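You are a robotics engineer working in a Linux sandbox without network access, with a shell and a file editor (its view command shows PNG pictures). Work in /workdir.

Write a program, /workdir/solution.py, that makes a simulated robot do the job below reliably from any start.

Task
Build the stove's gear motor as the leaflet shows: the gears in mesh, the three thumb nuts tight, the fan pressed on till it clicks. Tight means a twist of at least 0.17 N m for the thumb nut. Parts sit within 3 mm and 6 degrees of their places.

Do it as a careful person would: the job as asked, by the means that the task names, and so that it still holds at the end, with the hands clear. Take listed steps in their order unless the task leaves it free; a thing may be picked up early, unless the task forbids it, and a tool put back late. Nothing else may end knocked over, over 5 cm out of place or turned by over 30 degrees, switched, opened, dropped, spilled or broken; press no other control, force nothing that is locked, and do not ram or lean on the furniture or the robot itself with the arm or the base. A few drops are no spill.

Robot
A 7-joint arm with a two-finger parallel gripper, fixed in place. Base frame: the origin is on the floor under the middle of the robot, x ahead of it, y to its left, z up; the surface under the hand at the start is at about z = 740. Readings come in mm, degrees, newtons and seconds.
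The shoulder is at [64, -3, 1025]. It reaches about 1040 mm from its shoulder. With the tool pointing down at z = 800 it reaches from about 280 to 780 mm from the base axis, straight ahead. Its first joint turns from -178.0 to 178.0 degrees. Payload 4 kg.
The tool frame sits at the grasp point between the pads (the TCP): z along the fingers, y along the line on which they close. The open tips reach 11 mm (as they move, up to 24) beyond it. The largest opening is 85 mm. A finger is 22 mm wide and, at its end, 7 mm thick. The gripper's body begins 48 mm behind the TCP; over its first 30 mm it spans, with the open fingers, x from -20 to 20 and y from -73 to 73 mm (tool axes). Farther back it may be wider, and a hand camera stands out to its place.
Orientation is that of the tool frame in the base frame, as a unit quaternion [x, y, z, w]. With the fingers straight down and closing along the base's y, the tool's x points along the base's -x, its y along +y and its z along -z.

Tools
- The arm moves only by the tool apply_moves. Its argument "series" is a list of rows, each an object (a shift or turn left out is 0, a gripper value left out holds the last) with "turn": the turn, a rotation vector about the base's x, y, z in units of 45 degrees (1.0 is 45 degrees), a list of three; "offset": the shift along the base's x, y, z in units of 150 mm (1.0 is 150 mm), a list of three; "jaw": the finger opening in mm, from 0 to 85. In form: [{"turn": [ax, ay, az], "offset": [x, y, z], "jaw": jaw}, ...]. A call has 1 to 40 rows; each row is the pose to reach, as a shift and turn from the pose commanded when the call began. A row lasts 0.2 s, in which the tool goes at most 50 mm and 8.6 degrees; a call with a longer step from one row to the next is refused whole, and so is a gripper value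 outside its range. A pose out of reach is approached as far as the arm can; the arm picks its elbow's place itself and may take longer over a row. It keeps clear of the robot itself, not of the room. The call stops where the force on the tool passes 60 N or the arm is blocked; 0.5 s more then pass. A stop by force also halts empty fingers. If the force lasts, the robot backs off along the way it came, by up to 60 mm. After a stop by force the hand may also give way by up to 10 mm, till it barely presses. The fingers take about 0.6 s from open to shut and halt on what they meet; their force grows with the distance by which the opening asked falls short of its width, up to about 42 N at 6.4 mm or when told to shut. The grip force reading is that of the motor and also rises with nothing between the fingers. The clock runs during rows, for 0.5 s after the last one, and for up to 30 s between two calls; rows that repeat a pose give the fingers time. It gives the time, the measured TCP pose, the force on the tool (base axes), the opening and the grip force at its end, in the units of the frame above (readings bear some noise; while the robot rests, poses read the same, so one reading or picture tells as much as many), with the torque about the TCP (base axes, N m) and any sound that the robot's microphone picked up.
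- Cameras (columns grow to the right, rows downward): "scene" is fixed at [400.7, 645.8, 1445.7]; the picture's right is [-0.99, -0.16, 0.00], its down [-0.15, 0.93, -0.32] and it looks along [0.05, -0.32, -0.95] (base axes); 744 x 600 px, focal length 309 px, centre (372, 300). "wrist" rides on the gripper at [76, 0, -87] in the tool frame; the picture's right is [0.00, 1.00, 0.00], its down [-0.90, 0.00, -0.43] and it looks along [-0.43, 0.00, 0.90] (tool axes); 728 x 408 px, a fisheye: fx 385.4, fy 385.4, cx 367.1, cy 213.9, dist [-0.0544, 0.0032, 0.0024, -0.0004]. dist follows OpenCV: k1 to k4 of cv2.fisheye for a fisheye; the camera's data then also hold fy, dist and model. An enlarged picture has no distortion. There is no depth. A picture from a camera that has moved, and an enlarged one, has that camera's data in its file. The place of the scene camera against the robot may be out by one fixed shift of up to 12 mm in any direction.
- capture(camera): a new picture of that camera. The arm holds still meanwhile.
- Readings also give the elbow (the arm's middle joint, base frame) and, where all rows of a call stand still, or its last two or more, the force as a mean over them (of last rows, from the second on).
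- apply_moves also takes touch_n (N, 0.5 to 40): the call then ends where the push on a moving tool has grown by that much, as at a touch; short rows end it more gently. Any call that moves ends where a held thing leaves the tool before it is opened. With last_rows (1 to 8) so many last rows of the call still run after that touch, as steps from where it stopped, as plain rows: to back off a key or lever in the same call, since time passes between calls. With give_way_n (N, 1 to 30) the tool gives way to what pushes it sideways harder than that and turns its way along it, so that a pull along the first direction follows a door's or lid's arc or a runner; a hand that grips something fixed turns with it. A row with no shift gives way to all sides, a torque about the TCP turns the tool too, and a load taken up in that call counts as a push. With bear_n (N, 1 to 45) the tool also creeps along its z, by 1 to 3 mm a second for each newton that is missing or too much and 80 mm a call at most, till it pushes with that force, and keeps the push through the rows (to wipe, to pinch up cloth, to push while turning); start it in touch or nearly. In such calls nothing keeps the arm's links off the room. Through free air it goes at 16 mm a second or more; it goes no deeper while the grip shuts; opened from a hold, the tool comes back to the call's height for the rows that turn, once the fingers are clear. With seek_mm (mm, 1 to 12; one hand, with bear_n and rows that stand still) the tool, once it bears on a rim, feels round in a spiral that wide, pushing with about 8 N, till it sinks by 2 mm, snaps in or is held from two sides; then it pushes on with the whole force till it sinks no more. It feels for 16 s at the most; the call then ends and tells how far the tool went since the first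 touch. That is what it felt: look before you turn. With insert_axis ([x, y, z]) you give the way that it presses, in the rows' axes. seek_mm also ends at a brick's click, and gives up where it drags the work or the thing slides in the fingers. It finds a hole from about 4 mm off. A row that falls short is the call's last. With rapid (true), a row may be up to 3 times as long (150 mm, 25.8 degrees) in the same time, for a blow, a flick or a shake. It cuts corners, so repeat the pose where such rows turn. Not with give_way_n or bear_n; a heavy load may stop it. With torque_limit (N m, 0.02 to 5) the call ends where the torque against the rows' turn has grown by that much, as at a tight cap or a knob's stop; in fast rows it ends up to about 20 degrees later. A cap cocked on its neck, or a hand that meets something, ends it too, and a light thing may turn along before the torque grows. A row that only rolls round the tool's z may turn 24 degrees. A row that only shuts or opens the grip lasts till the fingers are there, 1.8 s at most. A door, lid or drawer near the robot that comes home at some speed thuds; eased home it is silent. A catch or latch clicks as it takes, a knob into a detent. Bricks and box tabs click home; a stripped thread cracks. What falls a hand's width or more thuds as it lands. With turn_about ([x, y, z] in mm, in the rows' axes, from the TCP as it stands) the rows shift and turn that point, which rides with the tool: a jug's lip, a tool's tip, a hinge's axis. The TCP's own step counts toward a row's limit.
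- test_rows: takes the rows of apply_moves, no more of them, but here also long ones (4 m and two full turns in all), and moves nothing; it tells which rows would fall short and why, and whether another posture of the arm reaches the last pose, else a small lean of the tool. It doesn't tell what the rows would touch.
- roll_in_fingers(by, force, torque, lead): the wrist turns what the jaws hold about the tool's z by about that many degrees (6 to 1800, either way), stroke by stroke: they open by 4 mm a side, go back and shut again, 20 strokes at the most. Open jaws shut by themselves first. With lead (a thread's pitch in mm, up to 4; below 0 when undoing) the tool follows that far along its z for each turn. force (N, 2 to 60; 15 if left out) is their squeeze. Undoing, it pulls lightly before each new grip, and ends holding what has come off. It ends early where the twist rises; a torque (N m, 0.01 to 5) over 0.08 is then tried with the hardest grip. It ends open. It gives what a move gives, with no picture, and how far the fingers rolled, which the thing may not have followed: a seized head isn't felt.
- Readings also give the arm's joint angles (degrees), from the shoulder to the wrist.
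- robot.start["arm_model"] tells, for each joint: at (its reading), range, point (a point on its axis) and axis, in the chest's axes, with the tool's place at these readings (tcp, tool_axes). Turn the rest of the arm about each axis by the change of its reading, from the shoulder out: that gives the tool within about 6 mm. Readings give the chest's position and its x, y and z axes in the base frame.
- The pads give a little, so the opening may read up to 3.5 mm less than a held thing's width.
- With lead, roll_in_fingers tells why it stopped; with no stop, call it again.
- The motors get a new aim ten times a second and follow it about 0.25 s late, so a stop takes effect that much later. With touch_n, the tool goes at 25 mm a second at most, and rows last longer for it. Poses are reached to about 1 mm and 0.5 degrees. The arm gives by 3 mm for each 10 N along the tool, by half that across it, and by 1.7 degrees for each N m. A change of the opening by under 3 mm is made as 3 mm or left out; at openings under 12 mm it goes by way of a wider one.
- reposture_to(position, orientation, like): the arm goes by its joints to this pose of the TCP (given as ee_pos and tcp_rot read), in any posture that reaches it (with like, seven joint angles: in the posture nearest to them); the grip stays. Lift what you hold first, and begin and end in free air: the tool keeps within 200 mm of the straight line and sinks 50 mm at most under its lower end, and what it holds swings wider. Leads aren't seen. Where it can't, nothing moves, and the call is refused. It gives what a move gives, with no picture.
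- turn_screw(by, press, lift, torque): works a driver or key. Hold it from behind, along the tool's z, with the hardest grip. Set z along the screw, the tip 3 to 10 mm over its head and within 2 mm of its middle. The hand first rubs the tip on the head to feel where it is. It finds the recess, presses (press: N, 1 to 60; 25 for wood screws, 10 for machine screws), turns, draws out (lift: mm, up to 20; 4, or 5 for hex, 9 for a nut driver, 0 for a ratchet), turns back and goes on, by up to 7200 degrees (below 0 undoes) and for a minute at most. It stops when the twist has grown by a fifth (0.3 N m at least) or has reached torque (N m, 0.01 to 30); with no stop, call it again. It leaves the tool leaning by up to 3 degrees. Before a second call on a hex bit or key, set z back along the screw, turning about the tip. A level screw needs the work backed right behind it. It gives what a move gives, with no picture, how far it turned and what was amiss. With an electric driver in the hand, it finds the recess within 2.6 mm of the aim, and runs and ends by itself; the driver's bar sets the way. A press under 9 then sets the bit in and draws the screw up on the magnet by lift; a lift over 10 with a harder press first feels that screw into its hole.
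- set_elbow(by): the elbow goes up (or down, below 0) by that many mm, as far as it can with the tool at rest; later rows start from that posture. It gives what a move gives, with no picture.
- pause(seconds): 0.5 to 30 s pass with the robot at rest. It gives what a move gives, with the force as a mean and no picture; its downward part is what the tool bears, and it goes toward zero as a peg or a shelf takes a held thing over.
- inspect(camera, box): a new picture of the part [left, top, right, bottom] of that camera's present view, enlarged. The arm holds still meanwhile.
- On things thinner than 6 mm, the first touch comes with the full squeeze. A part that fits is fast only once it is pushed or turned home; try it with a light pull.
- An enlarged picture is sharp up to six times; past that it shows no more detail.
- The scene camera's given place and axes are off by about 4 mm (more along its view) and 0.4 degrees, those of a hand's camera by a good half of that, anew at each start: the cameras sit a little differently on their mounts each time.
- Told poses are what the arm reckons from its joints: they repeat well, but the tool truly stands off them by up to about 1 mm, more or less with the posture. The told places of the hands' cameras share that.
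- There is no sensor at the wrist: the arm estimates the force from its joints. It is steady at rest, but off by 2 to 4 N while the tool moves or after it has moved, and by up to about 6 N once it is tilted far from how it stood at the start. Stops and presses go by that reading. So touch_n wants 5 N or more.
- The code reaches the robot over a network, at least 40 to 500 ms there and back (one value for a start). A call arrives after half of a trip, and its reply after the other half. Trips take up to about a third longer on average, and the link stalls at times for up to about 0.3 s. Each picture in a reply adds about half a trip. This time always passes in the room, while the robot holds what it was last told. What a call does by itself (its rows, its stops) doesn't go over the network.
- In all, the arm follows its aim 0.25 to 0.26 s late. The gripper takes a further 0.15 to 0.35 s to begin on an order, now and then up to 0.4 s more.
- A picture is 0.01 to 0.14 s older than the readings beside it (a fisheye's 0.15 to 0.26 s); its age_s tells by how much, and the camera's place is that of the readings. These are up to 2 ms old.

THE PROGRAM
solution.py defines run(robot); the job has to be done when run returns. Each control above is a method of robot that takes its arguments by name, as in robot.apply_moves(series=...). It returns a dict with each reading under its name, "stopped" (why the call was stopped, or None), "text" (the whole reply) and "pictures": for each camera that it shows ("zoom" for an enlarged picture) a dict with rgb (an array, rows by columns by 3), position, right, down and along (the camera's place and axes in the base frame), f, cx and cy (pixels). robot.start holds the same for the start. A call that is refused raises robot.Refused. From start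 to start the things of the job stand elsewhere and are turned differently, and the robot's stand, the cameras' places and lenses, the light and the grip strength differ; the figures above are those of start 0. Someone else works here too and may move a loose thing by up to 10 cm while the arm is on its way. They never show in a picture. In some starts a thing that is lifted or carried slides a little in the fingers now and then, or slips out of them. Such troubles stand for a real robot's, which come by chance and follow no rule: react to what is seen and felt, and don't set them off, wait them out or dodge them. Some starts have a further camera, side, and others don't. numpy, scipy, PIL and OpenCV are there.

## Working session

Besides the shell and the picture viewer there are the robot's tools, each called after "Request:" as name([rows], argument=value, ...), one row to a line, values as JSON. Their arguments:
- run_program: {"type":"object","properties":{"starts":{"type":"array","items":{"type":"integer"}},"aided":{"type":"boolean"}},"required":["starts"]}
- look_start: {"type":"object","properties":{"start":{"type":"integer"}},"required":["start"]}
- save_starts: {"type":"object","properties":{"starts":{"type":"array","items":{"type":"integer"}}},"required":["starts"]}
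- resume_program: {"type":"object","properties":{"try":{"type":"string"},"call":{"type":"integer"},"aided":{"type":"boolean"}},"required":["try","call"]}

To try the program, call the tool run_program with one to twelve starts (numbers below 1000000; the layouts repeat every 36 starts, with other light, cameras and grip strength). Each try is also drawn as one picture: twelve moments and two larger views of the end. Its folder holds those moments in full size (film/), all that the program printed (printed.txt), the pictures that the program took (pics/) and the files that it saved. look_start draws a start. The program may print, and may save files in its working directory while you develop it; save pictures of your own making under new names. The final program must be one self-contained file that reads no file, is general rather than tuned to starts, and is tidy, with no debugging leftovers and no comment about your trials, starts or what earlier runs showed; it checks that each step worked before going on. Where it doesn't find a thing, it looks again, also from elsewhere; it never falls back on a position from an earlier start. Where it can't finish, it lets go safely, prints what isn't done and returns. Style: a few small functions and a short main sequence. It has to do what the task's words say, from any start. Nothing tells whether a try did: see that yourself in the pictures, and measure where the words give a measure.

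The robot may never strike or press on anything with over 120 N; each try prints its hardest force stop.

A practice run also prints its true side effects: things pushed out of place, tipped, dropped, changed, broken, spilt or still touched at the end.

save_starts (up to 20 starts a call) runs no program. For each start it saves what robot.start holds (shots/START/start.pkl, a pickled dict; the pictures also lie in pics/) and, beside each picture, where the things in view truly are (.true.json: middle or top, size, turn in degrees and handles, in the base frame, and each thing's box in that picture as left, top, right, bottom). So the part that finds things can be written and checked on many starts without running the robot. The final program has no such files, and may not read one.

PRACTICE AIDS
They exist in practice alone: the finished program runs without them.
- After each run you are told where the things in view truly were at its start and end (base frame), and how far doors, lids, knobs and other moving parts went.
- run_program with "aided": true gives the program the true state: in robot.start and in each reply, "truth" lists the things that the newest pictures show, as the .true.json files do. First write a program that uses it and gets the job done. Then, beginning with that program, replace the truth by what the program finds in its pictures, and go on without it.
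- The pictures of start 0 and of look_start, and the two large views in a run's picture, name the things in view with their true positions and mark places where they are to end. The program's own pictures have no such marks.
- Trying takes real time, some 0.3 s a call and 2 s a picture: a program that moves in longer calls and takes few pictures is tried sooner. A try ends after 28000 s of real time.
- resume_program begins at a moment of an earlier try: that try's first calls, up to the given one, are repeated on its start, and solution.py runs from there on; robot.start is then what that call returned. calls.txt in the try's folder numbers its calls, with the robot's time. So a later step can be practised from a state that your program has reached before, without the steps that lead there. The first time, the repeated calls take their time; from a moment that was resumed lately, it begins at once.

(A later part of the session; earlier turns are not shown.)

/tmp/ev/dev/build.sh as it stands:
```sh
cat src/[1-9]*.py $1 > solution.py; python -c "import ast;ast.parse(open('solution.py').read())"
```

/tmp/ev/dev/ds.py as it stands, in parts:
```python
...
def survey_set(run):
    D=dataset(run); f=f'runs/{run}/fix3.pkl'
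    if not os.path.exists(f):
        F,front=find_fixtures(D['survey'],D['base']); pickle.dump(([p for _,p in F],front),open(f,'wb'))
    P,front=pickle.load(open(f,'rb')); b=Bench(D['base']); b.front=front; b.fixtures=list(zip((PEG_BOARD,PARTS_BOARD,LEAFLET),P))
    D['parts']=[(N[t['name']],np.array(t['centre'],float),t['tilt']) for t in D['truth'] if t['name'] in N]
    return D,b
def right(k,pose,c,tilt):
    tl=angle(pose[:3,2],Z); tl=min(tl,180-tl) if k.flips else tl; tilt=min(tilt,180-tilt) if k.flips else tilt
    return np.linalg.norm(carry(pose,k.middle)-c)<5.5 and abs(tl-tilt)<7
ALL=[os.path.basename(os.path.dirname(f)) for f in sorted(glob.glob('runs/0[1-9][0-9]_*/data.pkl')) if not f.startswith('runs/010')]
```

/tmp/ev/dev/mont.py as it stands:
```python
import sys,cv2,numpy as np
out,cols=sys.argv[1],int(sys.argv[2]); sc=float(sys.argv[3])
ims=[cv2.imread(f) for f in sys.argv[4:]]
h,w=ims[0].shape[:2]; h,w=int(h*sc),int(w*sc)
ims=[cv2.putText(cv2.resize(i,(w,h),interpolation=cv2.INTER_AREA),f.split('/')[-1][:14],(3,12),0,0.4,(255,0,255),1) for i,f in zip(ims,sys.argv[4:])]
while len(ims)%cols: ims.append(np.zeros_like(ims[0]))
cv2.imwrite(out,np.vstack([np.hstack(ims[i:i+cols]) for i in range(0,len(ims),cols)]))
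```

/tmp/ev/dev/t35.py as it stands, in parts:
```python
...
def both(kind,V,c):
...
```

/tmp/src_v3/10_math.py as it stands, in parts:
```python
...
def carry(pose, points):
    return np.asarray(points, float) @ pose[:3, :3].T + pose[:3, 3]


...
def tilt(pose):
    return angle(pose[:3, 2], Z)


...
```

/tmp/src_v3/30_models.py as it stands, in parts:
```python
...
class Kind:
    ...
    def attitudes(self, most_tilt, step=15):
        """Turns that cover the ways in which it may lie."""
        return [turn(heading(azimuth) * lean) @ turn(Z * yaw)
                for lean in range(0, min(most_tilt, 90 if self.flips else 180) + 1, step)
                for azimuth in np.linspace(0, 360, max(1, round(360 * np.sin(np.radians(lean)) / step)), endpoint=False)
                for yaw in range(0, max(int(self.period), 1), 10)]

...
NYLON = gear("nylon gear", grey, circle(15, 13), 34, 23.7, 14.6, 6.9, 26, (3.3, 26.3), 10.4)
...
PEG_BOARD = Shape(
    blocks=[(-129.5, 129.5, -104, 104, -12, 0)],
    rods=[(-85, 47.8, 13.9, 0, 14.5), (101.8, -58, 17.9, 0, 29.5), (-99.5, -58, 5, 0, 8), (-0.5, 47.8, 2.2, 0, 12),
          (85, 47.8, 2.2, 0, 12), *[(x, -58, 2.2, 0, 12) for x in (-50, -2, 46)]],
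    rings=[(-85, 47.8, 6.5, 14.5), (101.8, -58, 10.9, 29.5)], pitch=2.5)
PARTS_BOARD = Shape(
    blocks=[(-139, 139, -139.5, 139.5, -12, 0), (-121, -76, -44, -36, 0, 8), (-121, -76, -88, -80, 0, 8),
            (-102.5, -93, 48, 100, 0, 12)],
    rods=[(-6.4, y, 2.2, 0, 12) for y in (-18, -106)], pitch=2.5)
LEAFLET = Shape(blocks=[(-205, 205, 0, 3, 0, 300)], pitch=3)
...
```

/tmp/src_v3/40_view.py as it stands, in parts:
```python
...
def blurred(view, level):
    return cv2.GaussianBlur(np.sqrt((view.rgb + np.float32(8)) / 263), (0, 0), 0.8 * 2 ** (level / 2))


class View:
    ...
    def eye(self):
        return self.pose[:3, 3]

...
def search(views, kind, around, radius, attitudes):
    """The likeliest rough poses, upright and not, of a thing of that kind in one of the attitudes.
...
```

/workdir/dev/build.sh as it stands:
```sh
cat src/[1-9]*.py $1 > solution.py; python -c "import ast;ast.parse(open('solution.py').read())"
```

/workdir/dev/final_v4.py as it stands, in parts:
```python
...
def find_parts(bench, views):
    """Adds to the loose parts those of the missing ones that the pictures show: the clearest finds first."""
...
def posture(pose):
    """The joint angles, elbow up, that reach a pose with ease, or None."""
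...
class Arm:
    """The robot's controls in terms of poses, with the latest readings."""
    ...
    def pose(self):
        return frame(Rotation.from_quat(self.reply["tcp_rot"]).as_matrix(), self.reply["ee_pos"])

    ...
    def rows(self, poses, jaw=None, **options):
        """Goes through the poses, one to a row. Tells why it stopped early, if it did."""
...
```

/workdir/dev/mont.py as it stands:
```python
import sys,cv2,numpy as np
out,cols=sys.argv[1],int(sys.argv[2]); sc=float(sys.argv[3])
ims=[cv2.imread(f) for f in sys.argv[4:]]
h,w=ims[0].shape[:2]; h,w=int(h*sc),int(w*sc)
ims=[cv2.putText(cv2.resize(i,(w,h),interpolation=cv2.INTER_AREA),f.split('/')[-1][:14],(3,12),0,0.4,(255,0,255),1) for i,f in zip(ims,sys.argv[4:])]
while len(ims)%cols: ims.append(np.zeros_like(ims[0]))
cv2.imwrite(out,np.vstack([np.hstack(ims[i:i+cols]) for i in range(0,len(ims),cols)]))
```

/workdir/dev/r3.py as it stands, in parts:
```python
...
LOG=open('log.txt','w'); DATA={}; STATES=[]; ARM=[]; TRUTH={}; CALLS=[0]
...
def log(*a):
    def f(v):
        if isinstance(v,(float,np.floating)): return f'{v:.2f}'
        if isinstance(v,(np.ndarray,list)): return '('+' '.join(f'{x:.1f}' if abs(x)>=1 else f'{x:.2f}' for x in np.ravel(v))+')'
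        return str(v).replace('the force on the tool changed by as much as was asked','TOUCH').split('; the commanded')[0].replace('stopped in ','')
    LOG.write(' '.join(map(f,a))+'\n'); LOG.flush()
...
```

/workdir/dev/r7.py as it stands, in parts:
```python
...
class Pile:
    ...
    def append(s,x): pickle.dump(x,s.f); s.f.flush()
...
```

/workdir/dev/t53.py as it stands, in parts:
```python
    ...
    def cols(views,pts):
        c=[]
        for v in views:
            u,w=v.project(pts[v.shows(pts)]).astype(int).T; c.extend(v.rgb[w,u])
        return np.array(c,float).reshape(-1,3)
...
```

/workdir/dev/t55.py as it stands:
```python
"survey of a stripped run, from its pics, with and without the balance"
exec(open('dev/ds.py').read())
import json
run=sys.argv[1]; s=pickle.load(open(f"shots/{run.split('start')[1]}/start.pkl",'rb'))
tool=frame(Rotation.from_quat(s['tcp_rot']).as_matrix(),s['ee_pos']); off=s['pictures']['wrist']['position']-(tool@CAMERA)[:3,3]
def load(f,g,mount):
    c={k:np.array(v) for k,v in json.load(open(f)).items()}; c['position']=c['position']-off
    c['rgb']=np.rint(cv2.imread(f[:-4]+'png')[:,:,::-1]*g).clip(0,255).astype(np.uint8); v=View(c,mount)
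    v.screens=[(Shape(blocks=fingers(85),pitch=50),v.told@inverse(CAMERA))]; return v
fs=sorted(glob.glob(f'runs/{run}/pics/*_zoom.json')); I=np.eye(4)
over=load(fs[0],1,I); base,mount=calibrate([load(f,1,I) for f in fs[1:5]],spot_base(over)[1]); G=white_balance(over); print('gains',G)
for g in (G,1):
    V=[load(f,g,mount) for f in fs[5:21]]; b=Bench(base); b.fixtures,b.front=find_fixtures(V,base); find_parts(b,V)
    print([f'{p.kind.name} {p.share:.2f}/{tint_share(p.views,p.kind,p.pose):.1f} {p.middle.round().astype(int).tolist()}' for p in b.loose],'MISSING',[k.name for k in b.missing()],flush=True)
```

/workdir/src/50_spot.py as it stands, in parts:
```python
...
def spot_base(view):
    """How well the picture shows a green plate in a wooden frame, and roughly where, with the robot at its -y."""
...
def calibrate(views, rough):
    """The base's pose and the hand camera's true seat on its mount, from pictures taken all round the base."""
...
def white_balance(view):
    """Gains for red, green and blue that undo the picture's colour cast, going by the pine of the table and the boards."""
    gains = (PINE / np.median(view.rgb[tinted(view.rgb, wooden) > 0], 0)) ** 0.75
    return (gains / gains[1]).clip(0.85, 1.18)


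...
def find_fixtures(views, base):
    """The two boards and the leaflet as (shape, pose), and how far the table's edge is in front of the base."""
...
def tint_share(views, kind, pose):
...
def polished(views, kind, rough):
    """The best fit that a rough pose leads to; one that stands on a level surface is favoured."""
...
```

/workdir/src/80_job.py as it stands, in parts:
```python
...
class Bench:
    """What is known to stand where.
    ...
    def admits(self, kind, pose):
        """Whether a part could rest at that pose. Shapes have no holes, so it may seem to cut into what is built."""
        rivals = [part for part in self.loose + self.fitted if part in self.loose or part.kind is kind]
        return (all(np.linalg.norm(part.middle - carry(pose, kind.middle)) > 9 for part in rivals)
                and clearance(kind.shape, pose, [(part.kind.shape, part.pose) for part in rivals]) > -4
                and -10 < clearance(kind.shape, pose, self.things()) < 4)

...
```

```bash
cd /workdir; python - <<'E'
import re
L=[l.split() for l in open('/workdir/runs/040_start235/calls.txt')]
print(len(L),L[:2],set(' '.join(l[3:]) for l in L))
out=[];n=0
for l in L:
    if l[3]=='apply_moves' and len(l)==4: n+=1
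    else: out.append(f"{n}m {l[0]}@{float(l[1]):.0f}{l[3][0]}{'*' if len(l)>4 else ''}"); n=0
print(' | '.join(out)[:5000])
E
ls runs/040_start235/film
```

```text
2419 [['1', '8.7', 's', 'reposture_to'], ['2', '9.5', 's', 'apply_moves']] {'apply_moves', 'reposture_to', 'roll_in_fingers', 'inspect'}
0m 1@9r | 3m 5@13i | 3m 9@18i | 3m 13@24i | 3m 17@31i | 3m 21@41i | 3m 25@56i | 3m 29@61i | 3m 33@66i | 3m 37@72i | 3m 41@77i | 3m 45@82i | 3m 49@87i | 3m 53@92i | 3m 57@98i | 3m 61@103i | 3m 65@109i | 3m 69@114i | 3m 73@120i | 3m 77@125i | 3m 81@131i | 3m 85@136i | 3m 89@172i | 3m 93@178i | 3m 97@184i | 3m 101@210i | 3m 105@216i | 3m 109@221i | 3m 113@259i | 17m 131@298i | 3m 135@304i | 3m 139@310i | 8m 148@353i | 3m 152@359i | 3m 156@364i | 3m 160@402i | 21m 182@451i | 3m 186@456i | 3m 190@464i | 3m 194@492i | 3m 198@498i | 3m 202@507i | 3m 206@528i | 13m 220@562i | 3m 224@568i | 3m 228@575i | 3m 232@592i | 3m 236@601i | 3m 240@608i | 3m 244@642i | 3m 248@648i | 3m 252@654i | 3m 256@660i | 3m 260@666i | 3m 264@671i | 3m 268@677i | 3m 272@682i | 3m 276@687i | 3m 280@692i | 3m 284@697i | 3m 288@702i | 3m 292@708i | 3m 296@714i | 3m 300@719i | 3m 304@724i | 3m 308@762i | 3m 312@767i | 3m 316@774i | 3m 320@780i | 3m 324@787i | 3m 328@792i | 3m 332@799i | 3m 336@804i | 3m 340@809i | 3m 344@814i | 3m 348@819i | 3m 352@824i | 3m 356@829i | 3m 360@834i | 3m 364@839i | 3m 368@844i | 3m 372@873i | 3m 376@879i | 3m 380@884i | 3m 384@898i | 3m 388@903i | 3m 392@909i | 3m 396@935i | 3m 400@940i | 3m 404@946i | 3m 408@952i | 3m 412@958i | 3m 416@964i | 3m 420@969i | 3m 424@974i | 3m 428@980i | 3m 432@985i | 3m 436@991i | 3m 440@996i | 3m 444@1002i | 3m 448@1007i | 3m 452@1013i | 3m 456@1018i | 3m 460@1053i | 3m 464@1058i | 3m 468@1063i | 3m 472@1069i | 3m 476@1074i | 3m 480@1079i | 3m 484@1084i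 | 3m 488@1089i | 3m 492@1095i | 3m 496@1100i | 3m 500@1106i | 3m 504@1111i | 3m 508@1117i | 3m 512@1122i | 7m 520@1133i | 3m 524@1160i | 3m 528@1166i | 3m 532@1174i | 3m 536@1192i | 3m 540@1198i | 3m 544@1204i | 3m 548@1229i | 3m 552@1236i | 3m 556@1243i | 3m 560@1250i | 3m 564@1256i | 3m 568@1261i | 3m 572@1268i | 3m 576@1272i | 3m 580@1278i | 3m 584@1283i | 3m 588@1288i | 3m 592@1293i | 3m 596@1298i | 3m 600@1303i | 3m 604@1308i | 3m 608@1313i | 3m 612@1349i | 3m 616@1354i | 3m 620@1360i | 3m 624@1366i | 3m 628@1372i | 3m 632@1378i | 3m 636@1384i | 3m 640@1389i | 3m 644@1395i | 3m 648@1399i | 3m 652@1404i | 3m 656@1409i | 3m 660@1414i | 3m 664@1420i | 3m 668@1424i | 3m 672@1430i | 3m 676@1466i | 3m 680@1471i | 3m 684@1478i | 3m 688@1486i | 3m 692@1491i | 3m 696@1497i | 3m 700@1506i | 3m 704@1511i | 3m 708@1516i | 3m 712@1522i | 3m 716@1528i | 3m 720@1533i | 3m 724@1538i | 3m 728@1543i | 3m 732@1549i | 3m 736@1554i | 3m 740@1560i | 3m 744@1565i | 3m 748@1571i | 3m 752@1576i | 3m 756@1582i | 3m 760@1588i | 3m 764@1618i | 3m 768@1626i | 3m 772@1635i | 3m 776@1654i | 3m 780@1661i | 3m 784@1667i | 3m 788@1689i | 3m 792@1694i | 3m 796@1701i | 3m 800@1708i | 3m 804@1714i | 3m 808@1720i | 3m 812@1726i | 3m 816@1731i | 3m 820@1736i | 3m 824@1740i | 3m 828@1746i | 3m 832@1751i | 3m 836@1756i | 3m 840@1761i | 3m 844@1766i | 3m 848@1771i | 3m 852@1807i | 3m 856@1812i | 3m 860@1819i | 3m 864@1824i | 3m 868@1831i | 3m 872@1836i | 3m 876@1842i | 3m 880@1847i | 3m 884@1852i | 3m 888@1857i | 3m 892@1862i | 3m 896@1867i | 3m 900@1872i | 3m 904@1877i | 3m 908@1882i | 3m 912@1887i | 3m 916@1914i | 3m 920@1919i | 3m 924@1925i | 3m 928@1943i | 3m 932@1948i | 3m 936@1956i | 3m 940@1987i | 3m 944@1992i | 3m 948@1998i | 3m 952@2004i | 3m 956@2009i | 3m 960@2014i | 3m 964@2019i | 3m 968@2024i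 | 3m 972@2030i | 3m 976@2035i | 3m 980@2041i | 3m 984@2046i | 3m 988@2052i | 3m 992@2058i | 3m 996@2064i | 3m 1000@2069i | 3m 1004@2104i | 3m 1008@2109i | 3m 1012@2114i | 3m 1016@2119i | 3m 1020@2124i | 3m 1024@2129i | 3m 1028@2134i | 3m 1032@2140i | 3m 1036@2145i | 3m 1040@2150i | 3m 1044@2156i | 3m 1048@2161i | 3m 1052@2168i | 3m 1056@2172i | 7m 1064@2183i | 3m 1068@2210i | 3m 1072@2218i | 3m 1076@2225i | 3m 1080@2239i | 3m 1084@2245i | 9m 1094@2270i | 3m 1098@2276i | 3m 1102@2283i | 3m 1106@2288i | 3m 1110@2295i | 3m 1114@2300i | 3m 1118@2307i | 3m 1122@2312i | 3m 1126@2317i | 3m 1130@2322i | 3m 1134@2327i | 3m 1138@2332i | 3m 1142@2337i | 3m 1146@2342i | 3m 1150@2347i | 3m 1154@2352i | 3m 1158@2388i | 3m 1162@2393i | 3m 1166@2399i | 3m 1170@2405i | 3m 1174@2411i | 3m 1178@2417i | 3m 1182@2423i | 3m 1186@2429i | 3m 1190@2434i | 3m 1194@2439i | 3m 1198@2444i | 3m 1202@2449i | 3m 1206@2454i | 3m 1210@2459i | 3m 1214@2464i | 3m 1218@2469i | 3m 1222@2492i | 3m 1226@2497i | 3m 1230@2505i | 3m 1234@2521i | 3m 1238@2527i | 3m 1242@2534i | 3m 1246@2551i | 3m 1250@2556i | 3m 1254@2561i | 3m 1258@2567i | 3m 1262@2572i | 3m 1266@2577i | 3m 1270@2582i | 3m 1274@2587i | 3m 1278@2593i | 3m 1282@2598i | 3m 1286@2604i | 3m 1290@2608i | 3m 1294@2615i | 3m 1298@2620i | 3m 1302@2626i | 3m 1306@2631i | 3m 1310@2661i | 3m 1314@2668i | 3m 1318@2673i | 3m 1322@2679i | 3m 1326@2685i | 3m 1330@2690i | 3m 1334@2698i | 3m 1338@2703i | 3m 1342@2710i | 3m 1346@2716i | 3m 1350@2722i | 3m 1354@2728i | 3m 1358@2734i | 3m 1362@2739i | 3m 1366@2744i | 3m 1370@2749i | 3m 1374@2754i | 3m 1378@2759i | 3m 1382@2764i | 3m 1386@2769i | 3m 1390@2774i | 3m 1394@2779i | 3m 1398@2805i | 3m 1402@2811i | 3
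00_0s.png
01_82s.png
02_167s.png
03_438s.png
04_884s.png
05_1361s.png
06_1706s.png
07_2352s.png
08_3228s.png
09_4214s.png
10_4670s.png
11_5455s.png
```

View /workdir/runs/040_start235/film.png

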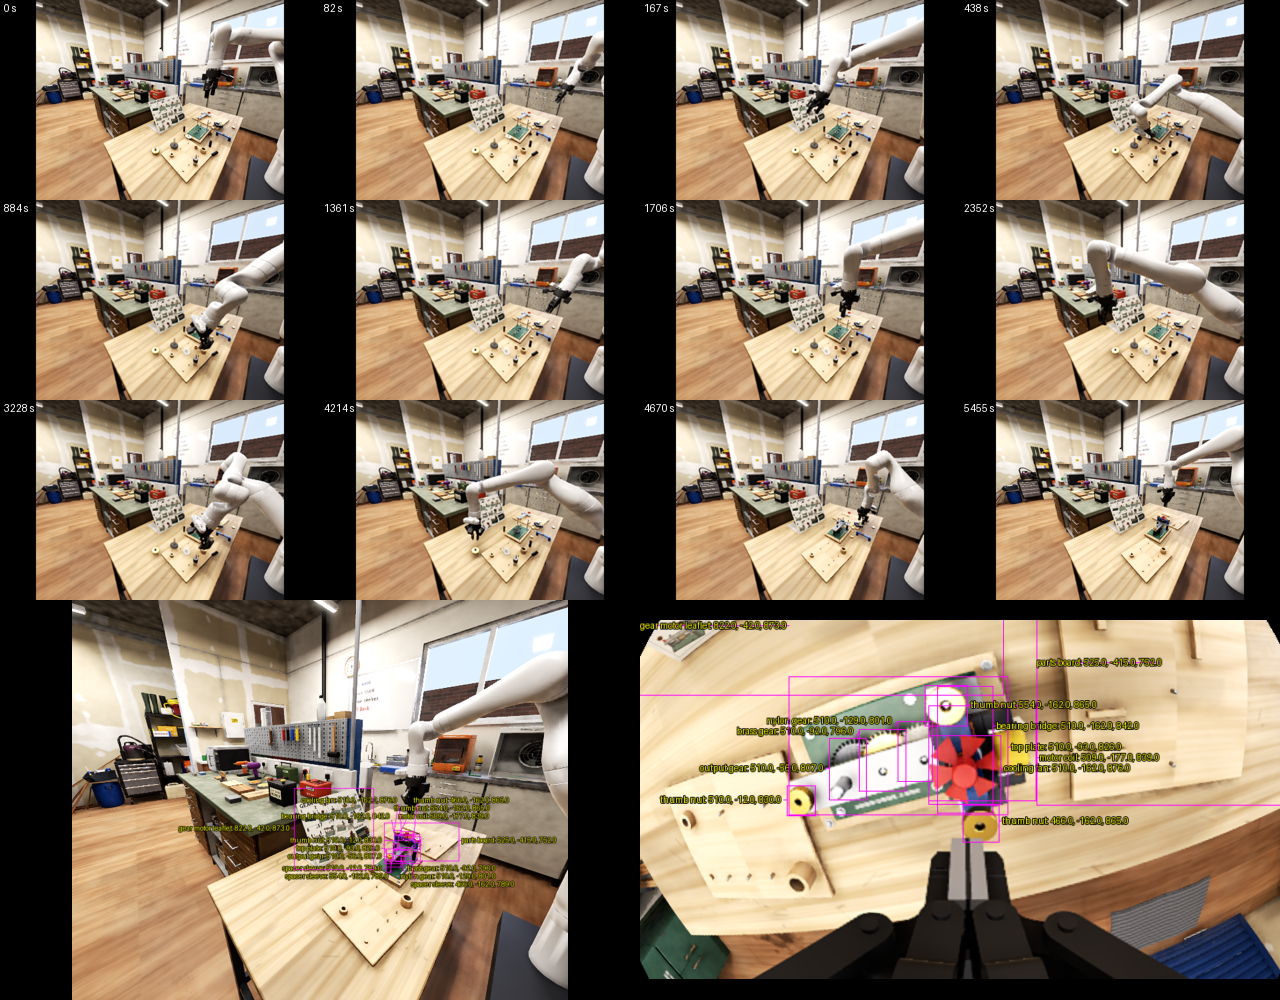

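```bash
cd /workdir; python - <<'E'
import glob,os
fs=sorted(glob.glob('runs/040_start235/pics/*_zoom.png'),key=lambda f:int(os.path.basename(f).split('_')[0]))
L=[l.split() for l in open('runs/040_start235/calls.txt')]; I=[(int(l[0]),float(l[1])) for l in L if l[3]=='inspect']
print(len(fs),len(I)); 
sel=[f for f,(c,t) in zip(fs,I) if 160<=c<=244 or 372<=c<=392]
print([(os.path.basename(f)[:4],c) for f,(c,t) in zip(fs,I) if f in sel])
os.system('python dev/mont.py view/m235.png 6 0.33 '+' '.join(sel))
big=[(int(l[0]),float(l[1])) for l in L if l[3]=='inspect']; print([(b[0],round(b[1]),b[0]-a[0]) for a,b in zip(big,big[1:]) if b[0]-a[0]!=4][:45])
E
```

```text
527 527
[('190_', 160), ('215_', 182), ('219_', 186), ('224_', 190), ('229_', 194), ('233_', 198), ('237_', 202), ('242_', 206), ('257_', 220), ('261_', 224), ('265_', 228), ('270_', 232), ('274_', 236), ('278_', 240), ('283_', 244), ('416_', 372), ('420_', 376), ('425_', 380), ('429_', 384), ('433_', 388), ('437_', 392)]
[(131, 298, 18), (148, 353, 9), (182, 451, 22), (220, 562, 14), (520, 1133, 8), (1064, 2183, 8), (1094, 2270, 10), (1506, 3030, 8), (1517, 3083, 7), (1539, 3121, 22), (1567, 3198, 8), (1590, 3253, 11), (1597, 3266, 7), (1605, 3282, 8), (1613, 3293, 8), (1621, 3309, 8), (1641, 3331, 20), (1649, 3340, 8), (1705, 3414, 8), (1713, 3453, 8), (1773, 3565, 12), (1805, 3670, 8), (1869, 3782, 16), (2097, 4236, 8), (2104, 4251, 7), (2122, 4302, 14), (2142, 4343, 8), (2149, 4358, 7), (2161, 4380, 8), (2168, 4396, 7), (2182, 4420, 10), (2190, 4441, 8), (2212, 4492, 18), (2232, 4531, 8), (2240, 4551, 8), (2252, 4589, 8), (2259, 4605, 7), (2273, 4637, 10), (2280, 4651, 7), (2292, 4683, 8), (2299, 4699, 7), (2310, 4733, 7), (2317, 4748, 7), (2329, 4772, 8), (2341, 4961, 12)]
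```

View /workdir/view/m235.png

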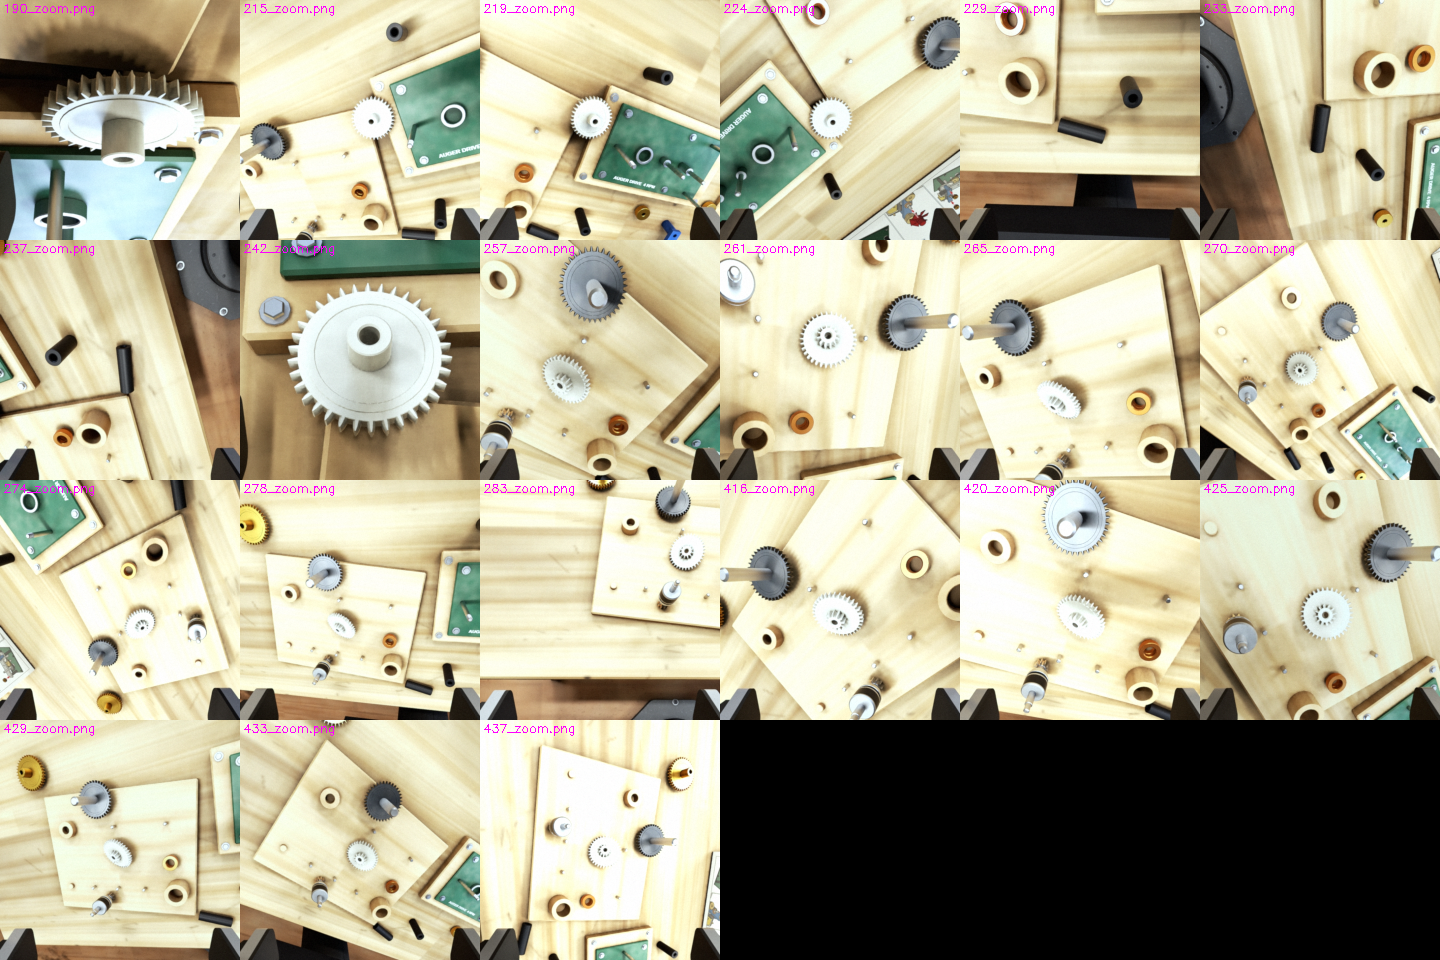

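Request:
save_starts(starts=[235])

```text
shots/235: start.pkl, pics/000_scene.true.json, pics/000_wrist.true.json
```

```bash
cd /workdir; cat > dev/t57.py <<'E'
exec(open('dev/t55.py').read().split("fs=sorted")[0])
fs=sorted(glob.glob(f'runs/{run}/pics/*_zoom.json'),key=lambda f:int(os.path.basename(f).split('_')[0])); I=np.eye(4)
over=load(fs[0],1,I); G=white_balance(over)
if not os.path.exists('/tmp/b235.pkl'):
    base,mount=calibrate([load(f,1,I) for f in fs[1:5]],spot_base(over)[1]); F,front=find_fixtures([load(f,G,mount) for f in fs[5:21]],base); pickle.dump((base,mount,[p for _,p in F],front),open('/tmp/b235.pkl','wb'))
base,mount,P,front=pickle.load(open('/tmp/b235.pkl','rb')); print('gains',G)
def bench():
    b=Bench(base); b.front=front; b.fixtures=list(zip((PEG_BOARD,PARTS_BOARD,LEAFLET),P)); return b
def V(*ns,g=G): return [load(f'runs/{run}/pics/{n:03d}_zoom.json',g,mount) for n in ns]
E
cat > dev/t58.py <<'E'
exec(open('dev/t57.py').read())
for ns,spot in (((215,219,224),(533,34,756)),((257,261,265),(470,170,756)),((416,420,425),(470,170,756))):
    views=V(*ns); b=bench()
    if ns[0]>250:
        A=sum(np.eye(3)-np.outer(v.middle,v.middle) for v in views); spot=np.linalg.solve(A,sum((np.eye(3)-np.outer(v.middle,v.middle))@v.eye for v in views)); spot[2]=756
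    spot=np.array(spot,float); print(ns,spot)
    for rough in search(views,NYLON,spot,NYLON.size/2+8,NYLON.attitudes(180)):
        f=polished(views,NYLON,rough); print(f'  rough t{tilt(rough):.0f} -> t{tilt(f.pose):.0f}',carry(f.pose,NYLON.middle).round(1),f'share {f.share:.2f} w {f.weight:.2f} cross {f.crosswise:.2f} tint {tint_share(views,NYLON,f.pose):.2f} admits {b.admits(NYLON,f.pose)}')
E
OMP_NUM_THREADS=1 timeout 500 python dev/t58.py 040_start235
```

```text
gains [1.07 1.   0.96]
(215, 219, 224) [533.  34. 756.]
  rough t0 -> t4 [535.6  33.1 765.9] share 0.53 w 4.91 cross 0.49 tint 0.97 admits True
  rough t15 -> t5 [535.6  33.1 765.9] share 0.53 w 4.92 cross 0.49 tint 0.97 admits True
  rough t165 -> t176 [535.7  33.4 762.3] share 0.55 w 4.96 cross 0.52 tint 0.97 admits True
  rough t180 -> t176 [535.7  33.4 762.3] share 0.55 w 4.94 cross 0.52 tint 0.97 admits True
(257, 261, 265) [494.11 150.19 756.  ]
  rough t15 -> t21 [465.7 177.2 764.3] share 0.25 w 0.04 cross 0.23 tint 0.92 admits True
  rough t15 -> t22 [463.5 177.2 758. ] share 0.20 w -0.90 cross 0.18 tint 0.95 admits True
  rough t150 -> t150 [466.5 175.3 766.9] share 0.45 w 3.30 cross 0.43 tint 0.84 admits True
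  rough t30 -> t25 [465.9 175.7 767.6] share 0.36 w 1.90 cross 0.34 tint 0.92 admits True
(416, 420, 425) [476.77 177.47 756.  ]
  rough t0 -> t0 [465.5 175.7 765.2] share 0.21 w -0.77 cross 0.17 tint 0.97 admits True
  rough t15 -> t25 [466.2 175.1 767.3] share 0.37 w 2.11 cross 0.35 tint 0.95 admits True
  rough t165 -> t162 [464.4 171.3 756. ] share 0.21 w -0.62 cross 0.19 tint 0.86 admits True
  rough t30 -> t25 [466.3 175.1 767.3] share 0.37 w 2.10 cross 0.35 tint 0.95 admits True
```

```bash
cd /workdir; cat > dev/t59.py <<'E'
exec(open('dev/t57.py').read())
def tone(k,top=1.06):
    x=(np.arange(256)+8)/263; lut=(np.sqrt(x)+k*(-np.log(top-x)-x/top)).astype(np.float32)
    return functools.lru_cache(20)(lambda view,level: cv2.GaussianBlur(lut[view.rgb],(0,0),0.8*2**(level/2)))
for name,g,k in (('now',G,0),('max',G/G.max(),0),('none',1,0),('none+hl.08',1,0.08),('none+hl.15',1,0.15),('max+hl.15',G/G.max(),0.15)):
    blurred=tone(k); line=name
    for ns,spot in (((215,219,224),(533,34,756)),((257,261,265),(466,175,756)),((416,420,425),(466,175,756))):
        views=V(*ns,g=g); fits=[polished(views,NYLON,r) for r in search(views,NYLON,np.array(spot,float),NYLON.size/2+8,NYLON.attitudes(180))]
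        for up in (True,False):
            f=max((f for f in fits if (tilt(f.pose)<90)==up),key=lambda f:f.weight,default=None)
            line+=f'  t{tilt(f.pose):.0f} {f.share:.2f}/{f.weight:.2f}' if f else '  -'
        line+=' |'
    print(line,flush=True)
im=cv2.imread('runs/040_start235/pics/215_zoom.png'); a=cv2.imread('runs/040_start235/pics/261_zoom.png'); c=cv2.imread('runs/040_start235/pics/420_zoom.png')
cv2.imwrite('view/n235.png',np.hstack([cv2.resize(x,None,fx=2,fy=2) for x in (im[250:460,300:510],a[200:410,220:430],c[300:510,260:470])]))
E
OMP_NUM_THREADS=1 timeout 500 python dev/t59.py 040_start235
```

```text
gains [1.07 1.   0.96]
now  t5 0.53/4.92  t176 0.55/4.96 |  t27 0.28/0.54  t150 0.45/3.30 |  t25 0.37/2.09  t162 0.21/-0.71 |
max  t5 0.54/5.10  t176 0.56/5.14 |  t27 0.29/0.65  t150 0.46/3.46 |  t25 0.37/2.13  t150 0.48/3.79 |
none  t5 0.55/5.18  t176 0.56/5.18 |  t27 0.29/0.70  t157 0.37/1.95 |  t7 0.19/-0.99  t162 0.22/-0.55 |
none+hl.08  t5 0.73/8.36  t175 0.71/7.70 |  t23 0.39/2.45  t150 0.61/6.03 |  t4 0.25/0.01  t163 0.28/0.54 |
none+hl.15  t5 0.79/9.46  t175 0.77/8.64 |  t23 0.44/3.39  t150 0.67/7.09 |  t4 0.29/0.79  t163 0.33/1.32 |
max+hl.15  t5 0.75/8.65  t175 0.73/7.96 |  t22 0.40/2.61  t158 0.39/2.33 |  t26 0.48/4.05  t161 0.29/0.66 |
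```

View /workdir/view/n235.png

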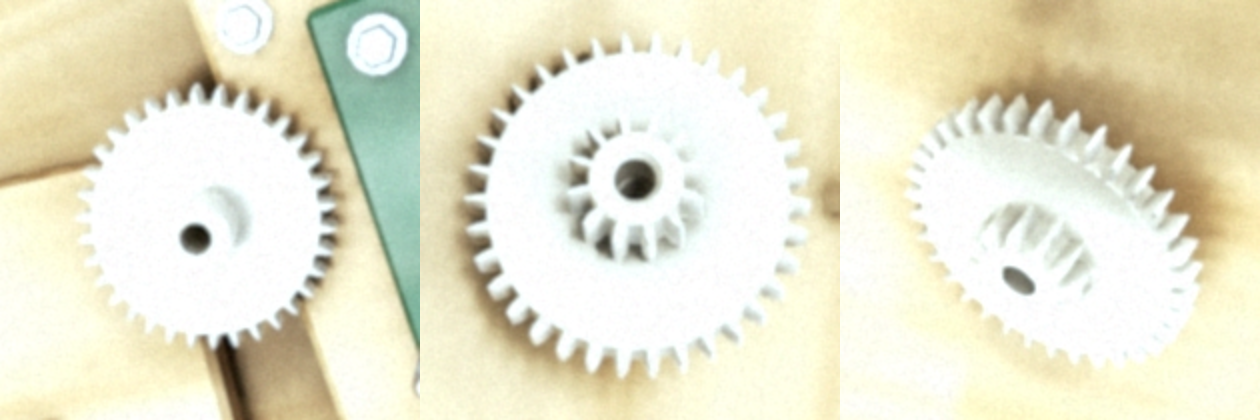

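```bash
cd /workdir; cp -r src /tmp/src_v4; python - <<'E'
def sub(f,old,new):
    s=open(f).read(); assert s.count(old)==1,(f,old); open(f,'w').write(s.replace(old,new))
sub('src/40_view.py','''    return cv2.GaussianBlur(np.sqrt((view.rgb + np.float32(8)) / 263), (0, 0), 0.8 * 2 ** (level / 2))
''','''    """The picture, with its shadows and its highlights stretched so that edges show in both."""
    light = (np.arange(256, dtype=np.float32) + 8) / 263
    tones = np.sqrt(light) - 0.08 * (np.log(1.06 - light) + light / 1.06)
    return cv2.GaussianBlur(tones[view.rgb], (0, 0), 0.8 * 2 ** (level / 2))
''')
L=[l.split() for l in open('runs/040_start235/calls.txt')]
print(' '.join(f"{l[0]}:{float(l[1])-float(p[1]):.1f}{'i' if l[3]=='inspect' else ''}" for p,l in zip(L,L[1:]) if 1495<int(l[0])<1570))
E
python - <<'E'
import pickle,numpy as np
R=pickle.load(open('/tmp/cols.pkl','rb')); print(sorted((int(np.median(o['table'],0).mean()),s) for s,o in R.items())[::-1])
E
cat > dev/t60.py <<'E'
"fixtures + find_parts with the present code against the truth"
exec(open('dev/ds.py').read())
def DEBUG(spot,part,th): LOG.append((spot,part,th))
for st in sys.argv[1].split(','):
    run=[r for r in ALL if r.endswith('start'+st) and pickle.load(open(f'runs/{r}/data.pkl','rb')).get('truth')][-1]
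    D,b=survey_set(run); t0=time.time(); LOG=[]; G=white_balance(D["cal"][0])
    for v in D['cal']: v.pose=v.told
    base,mount=calibrate(D['cal'],spot_base(D['cal'][0])[1])
    for v in D["survey"]: v.rgb=np.rint(v.rgb*G).clip(0,255).astype(np.uint8); v.pose=v.told@mount
    F,front=find_fixtures(D['survey'],base); line=f"base {np.linalg.norm((base-D['base'])[:3,3]):.2f} mount {np.linalg.norm((mount-D['mount'])[:3,3]):.2f} fix "+' '.join(f'{np.linalg.norm((p-q)[:3,3]):.0f}' for (_,p),(_,q) in zip(F,b.fixtures))+f' front {front-b.front}'
    b=Bench(base); b.fixtures,b.front=F,front
    find_parts(b,D['survey']); found=b.loose
    out=[f'MISS {k.name} t{tl}' for k,c,tl in D['parts'] if not any(f.kind is k and right(k,f.pose,c,tl) for f in found)]
    for f in found:
        m=f.middle; k,c,tl=min(D['parts'],key=lambda p:np.linalg.norm(p[1]-m))
        if k is not f.kind or not right(k,f.pose,c,tl): out.append(f'FALSE {f.kind.name} {f.share:.2f} t{tilt(f.pose):.0f} near {k.name} {np.linalg.norm(c-m):.0f}')
    print(run,line,len(found),f'{time.time()-t0:.0f}s sp',[sum(t==i for _,_,t in LOG) for i in (0,1)],f'min {min(f.share for f in found):.2f}',*out,
      *{f'rej:{o.kind.name} {o.share:.2f}/{o.fit.crosswise:.2f}' for sp,o,_ in LOG if o and all(np.linalg.norm(o.middle-f.middle)>6 or f.kind is not o.kind for f in found)},flush=True)
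E
cp dev/r3.py dev/r8.py; cat >> dev/r8.py <<'E'

def resumed(robot):
    robot.start['pictures']={'wrist':pickle.load(open('/workdir/shots/0/start.pkl','rb'))['pictures']['wrist']}
    arm=Arm(robot); arm.rows([arm.pose]); print('joints',arm.reply['joint angles'],'planned',posture(arm.pose),'at',arm.pose[:3,3],'z',arm.pose[:3,2],'elbow',arm.reply['elbow'])
RESUME='x'
E
```

```text
1496:2.6 1497:1.4 1498:0.2i 1499:0.9 1500:3.0 1501:1.0 1502:0.8 1503:0.9 1504:2.2 1505:1.4 1506:0.1i 1507:30.8 1508:3.0 1509:3.5 1510:0.1i 1511:1.2 1512:2.8 1513:1.8 1514:1.6 1515:3.0 1516:4.2 1517:0.2i 1518:1.8 1519:1.6 1520:1.6 1521:1.8 1522:1.4 1523:2.2 1524:2.6 1525:1.6 1526:1.2 1527:2.5 1528:1.4 1529:1.2 1530:1.2 1531:1.2 1532:1.2 1533:1.9 1534:2.2 1535:2.2 1536:2.2 1537:2.8 1538:2.7 1539:0.0i 1540:1.9 1541:4.6 1542:1.4 1543:0.1i 1544:0.9 1545:4.4 1546:1.4 1547:0.1i 1548:0.9 1549:3.2 1550:1.4 1551:0.1i 1552:15.8 1553:5.4 1554:1.4 1555:0.1i 1556:0.9 1557:6.2 1558:1.4 1559:0.1i 1560:0.9 1561:2.6 1562:0.9 1563:1.0 1564:14.1 1565:4.0 1566:1.5 1567:0.0i 1568:1.0 1569:3.4
[(217, 77), (213, 53), (208, 146), (207, 72), (207, 61), (205, 71), (205, 55), (204, 174), (204, 12), (203, 40), (202, 64), (202, 48), (201, 87), (201, 3), (199, 51), (198, 161), (198, 96), (197, 38), (196, 82), (196, 43), (193, 62), (191, 145), (191, 67), (191, 18), (190, 100), (190, 59), (189, 95), (189, 46), (188, 173), (187, 70), (186, 65), (186, 63), (186, 45), (185, 154), (184, 8), (180, 97), (180, 68), (180, 57), (179, 49), (178, 86), (178, 73), (177, 167), (176, 159), (176, 79), (175, 80), (174, 90), (174, 84), (172, 75), (172, 74), (168, 78), (164, 56), (162, 52), (154, 85), (151, 83), (142, 58)]
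```

```bash
cd /workdir; python - <<'E'
L=[l.split() for l in open('runs/040_start235/calls.txt')]
print(' '.join(f"{l[0]+':' if l[3]=='inspect' else ''}{float(l[1])-float(p[1]):.1f}{'i |' if l[3]=='inspect' else ''}" for p,l in zip(L,L[1:]) if 1566<int(l[0])<1660), L[-1])
E
rm -rf /tmp/ev; mkdir -p /tmp/ev/view; cp -r dev src /tmp/ev/; ln -sfn /workdir/runs /tmp/ev/runs; ln -sfn /workdir/shots /tmp/ev/shots; cd /tmp/ev; export OMP_NUM_THREADS=1 OPENBLAS_NUM_THREADS=1
nohup python dev/t60.py 77,146,61,55,12,64,87,51,96,58,100,159 > /tmp/ev/o1.txt 2>&1 &
nohup python dev/t60.py 53,72,71,174,40,48,3,161,82,83,167,79 > /tmp/ev/o2.txt 2>&1 &
cd /workdir; sh dev/build.sh dev/r8.py
```

```text
1567:0.0i | 1.0 3.4 1.4 1571:0.1i | 0.9 3.2 1.4 1575:0.1i | 19.0 2.8 1.4 1579:0.1i | 1.3 3.8 1.2 1.2 1.2 1.2 1.8 1.6 3.6 3.9 1590:0.0i | 1.9 1.6 1.6 2.8 2.0 2.6 1597:0.1i | 4.9 3.2 1.9 1.4 0.8 2.6 1.4 1605:0.1i | 0.9 1.7 0.9 0.8 0.9 3.6 1.4 1613:0.1i | 3.4 3.8 1.9 2.6 0.9 2.4 1.4 1621:0.1i | 0.9 0.8 0.9 0.8 0.9 1.6 0.9 1.4 0.9 1.0 0.9 1.0 1.0 1.2 0.9 1.8 0.9 2.2 1.4 1641:0.1i | 0.9 2.2 0.9 0.8 0.9 2.0 1.4 1649:0.1i | 0.9 2.6 1.4 1653:0.1i | 1.0 3.0 1.4 1657:0.0i | 0.9 3.0 ['2419', '5454.5', 's', 'apply_moves']
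```

Request:
resume_program(try="040_start235", call=1625, aided=false)

```text
start 235: the program ran to its end; ended at 3313 s after 1 calls; force stops 0; side effects: none; picture: runs/042_start235/film.png
truly, at the start (base frame, mm): flanged bush middle [439.0, 94.0, 759.0], turned 23.0 degrees; output gear middle [553.0, 194.0, 792.0], turned -77.0 degrees; brass gear middle [622.0, 311.0, 758.0], turned 172.0 degrees; nylon gear middle [533.0, 34.0, 765.0], turned 57.0 degrees; spacer sleeve middle [611.0, -25.0, 765.0], turned 88.0 degrees; spacer sleeve middle [333.0, 38.0, 748.0], turned 164.0 degrees; spacer sleeve middle [381.0, -9.0, 765.0], turned -24.0 degrees; motor rotor middle [386.0, 213.0, 792.0], turned -83.0 degrees; top plate middle [600.0, -392.0, 775.0], turned -97.0 degrees; motor coil middle [414.0, -322.0, 769.0], turned -143.0 degrees; bearing bridge middle [342.0, -182.0, 759.0], turned -93.0 degrees; thumb nut middle [310.0, -404.0, 747.0], turned -113.0 degrees; thumb nut middle [442.0, -250.0, 747.0], turned -15.0 degrees; thumb nut middle [429.0, -144.0, 751.0], turned 23.0 degrees; cooling fan middle [589.0, -550.0, 762.0], turned -122.0 degrees; peg board middle [461.0, 184.0, 761.0], turned -97.0 degrees
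truly, at the end (base frame, mm): output gear middle [511.0, -56.0, 807.0], turned -95.0 degrees; brass gear middle [622.0, 311.0, 758.0], turned 172.0 degrees; nylon gear middle [465.0, 178.0, 767.0], turned 145.0 degrees; spacer sleeve middle [611.0, -25.0, 765.0], turned 88.0 degrees; spacer sleeve middle [333.0, 38.0, 748.0], turned 164.0 degrees; spacer sleeve middle [381.0, -9.0, 765.0], turned -24.0 degrees; motor rotor middle [386.0, 213.0, 792.0], turned -83.0 degrees; top plate middle [600.0, -392.0, 775.0], turned -97.0 degrees; motor coil middle [414.0, -322.0, 769.0], turned -143.0 degrees; bearing bridge middle [342.0, -182.0, 759.0], turned -93.0 degrees; thumb nut middle [310.0, -404.0, 747.0], turned -113.0 degrees; thumb nut middle [442.0, -250.0, 747.0], turned -15.0 degrees; thumb nut middle [406.0, -116.0, 747.0], turned -102.0 degrees; cooling fan middle [589.0, -550.0, 762.0], turned -122.0 degrees; peg board middle [461.0, 184.0, 761.0], turned -97.0 degrees; gear motor leaflet middle [822.0, -42.0, 873.0], turned -92.0 degrees
joints [175.1, -70.6, 95.7, 48.8, 57.6, 93.1, -25.1] planned [ 17.82236017  52.97712223   0.          47.1543321  -14.97434679
  81.85228518   5.37595239] at [641.8 270.2 924. ] z [-0.10561049  0.23471866 -0.96630926] elbow [453.8, -21.0, 1171.3]
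```

```bash
cd /workdir; cp dev/final_v4.py solution.py; cat /tmp/ev/o1.txt /tmp/ev/o2.txt
```

```text
027_start77 base 0.00 mount 0.04 fix 0 0 2 front 0 15 70s sp [15, 0] min 0.75
034_start146 base 0.00 mount 0.00 fix 0 0 0 front 0 15 86s sp [15, 0] min 0.77
017_start61 base 0.00 mount 0.05 fix 0 1 4 front 0 15 81s sp [16, 0] min 0.75
020_start55 base 0.01 mount 0.03 fix 0 0 2 front 2 15 106s sp [20, 0] min 0.74
013_start12 base 0.01 mount 0.07 fix 0 0 4 front 0 15 82s sp [16, 0] min 0.75 rej:bridge 0.47/0.34
029_start64 base 0.00 mount 0.00 fix 0 0 0 front 0 15 153s sp [45, 1] min 0.74 rej:bridge 0.50/0.31
026_start87 base 0.00 mount 0.03 fix 0 0 3 front 0 15 98s sp [45, 0] min 0.68
020_start51 base 0.03 mount 0.17 fix 0 0 4 front 0 15 101s sp [45, 0] min 0.60
027_start96 base 0.00 mount 0.05 fix 0 0 0 front 0 15 80s sp [15, 0] min 0.69
031_start58 base 0.00 mount 0.01 fix 0 0 0 front 0 15 82s sp [27, 0] min 0.74 rej:sleeve 0.52/0.33
031_start100 base 0.01 mount 0.08 fix 0 0 2 front 0 15 152s sp [45, 1] min 0.71
034_start159 base 0.00 mount 0.00 fix 0 0 0 front 0 15 81s sp [45, 0] min 0.68
031_start53 base 0.03 mount 0.14 fix 0 0 2 front 2 15 160s sp [45, 0] min 0.58
026_start72 base 0.00 mount 0.03 fix 0 0 0 front 0 15 69s sp [16, 0] min 0.79
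020_start71 base 0.01 mount 0.08 fix 0 0 3 front 0 15 166s sp [45, 0] min 0.65
034_start174 base 0.00 mount 0.00 fix 0 0 0 front 0 15 67s sp [17, 0] min 0.75 rej:sleeve 0.53/0.35 rej:sleeve 0.47/0.30
019_start40 base 0.01 mount 0.04 fix 0 0 2 front 0 15 75s sp [18, 0] min 0.74
020_start48 base 0.01 mount 0.04 fix 0 0 0 front 0 15 74s sp [16, 0] min 0.73
013_start3 base 0.01 mount 0.01 fix 0 0 2 front 0 15 75s sp [18, 0] min 0.75
034_start161 base 0.00 mount 0.00 fix 0 0 0 front 0 15 91s sp [45, 0] min 0.73
031_start82 base 0.03 mount 0.12 fix 0 0 2 front 0 15 183s sp [45, 23] min 0.63 rej:sleeve 0.51/0.30
026_start83 base 0.00 mount 0.02 fix 0 0 0 front 0 15 89s sp [45, 0] min 0.74
034_start167 base 0.00 mount 0.00 fix 0 0 0 front 0 15 67s sp [16, 0] min 0.70
031_start79 base 0.00 mount 0.00 fix 0 0 0 front 0 15 104s sp [39, 0] min 0.65
```

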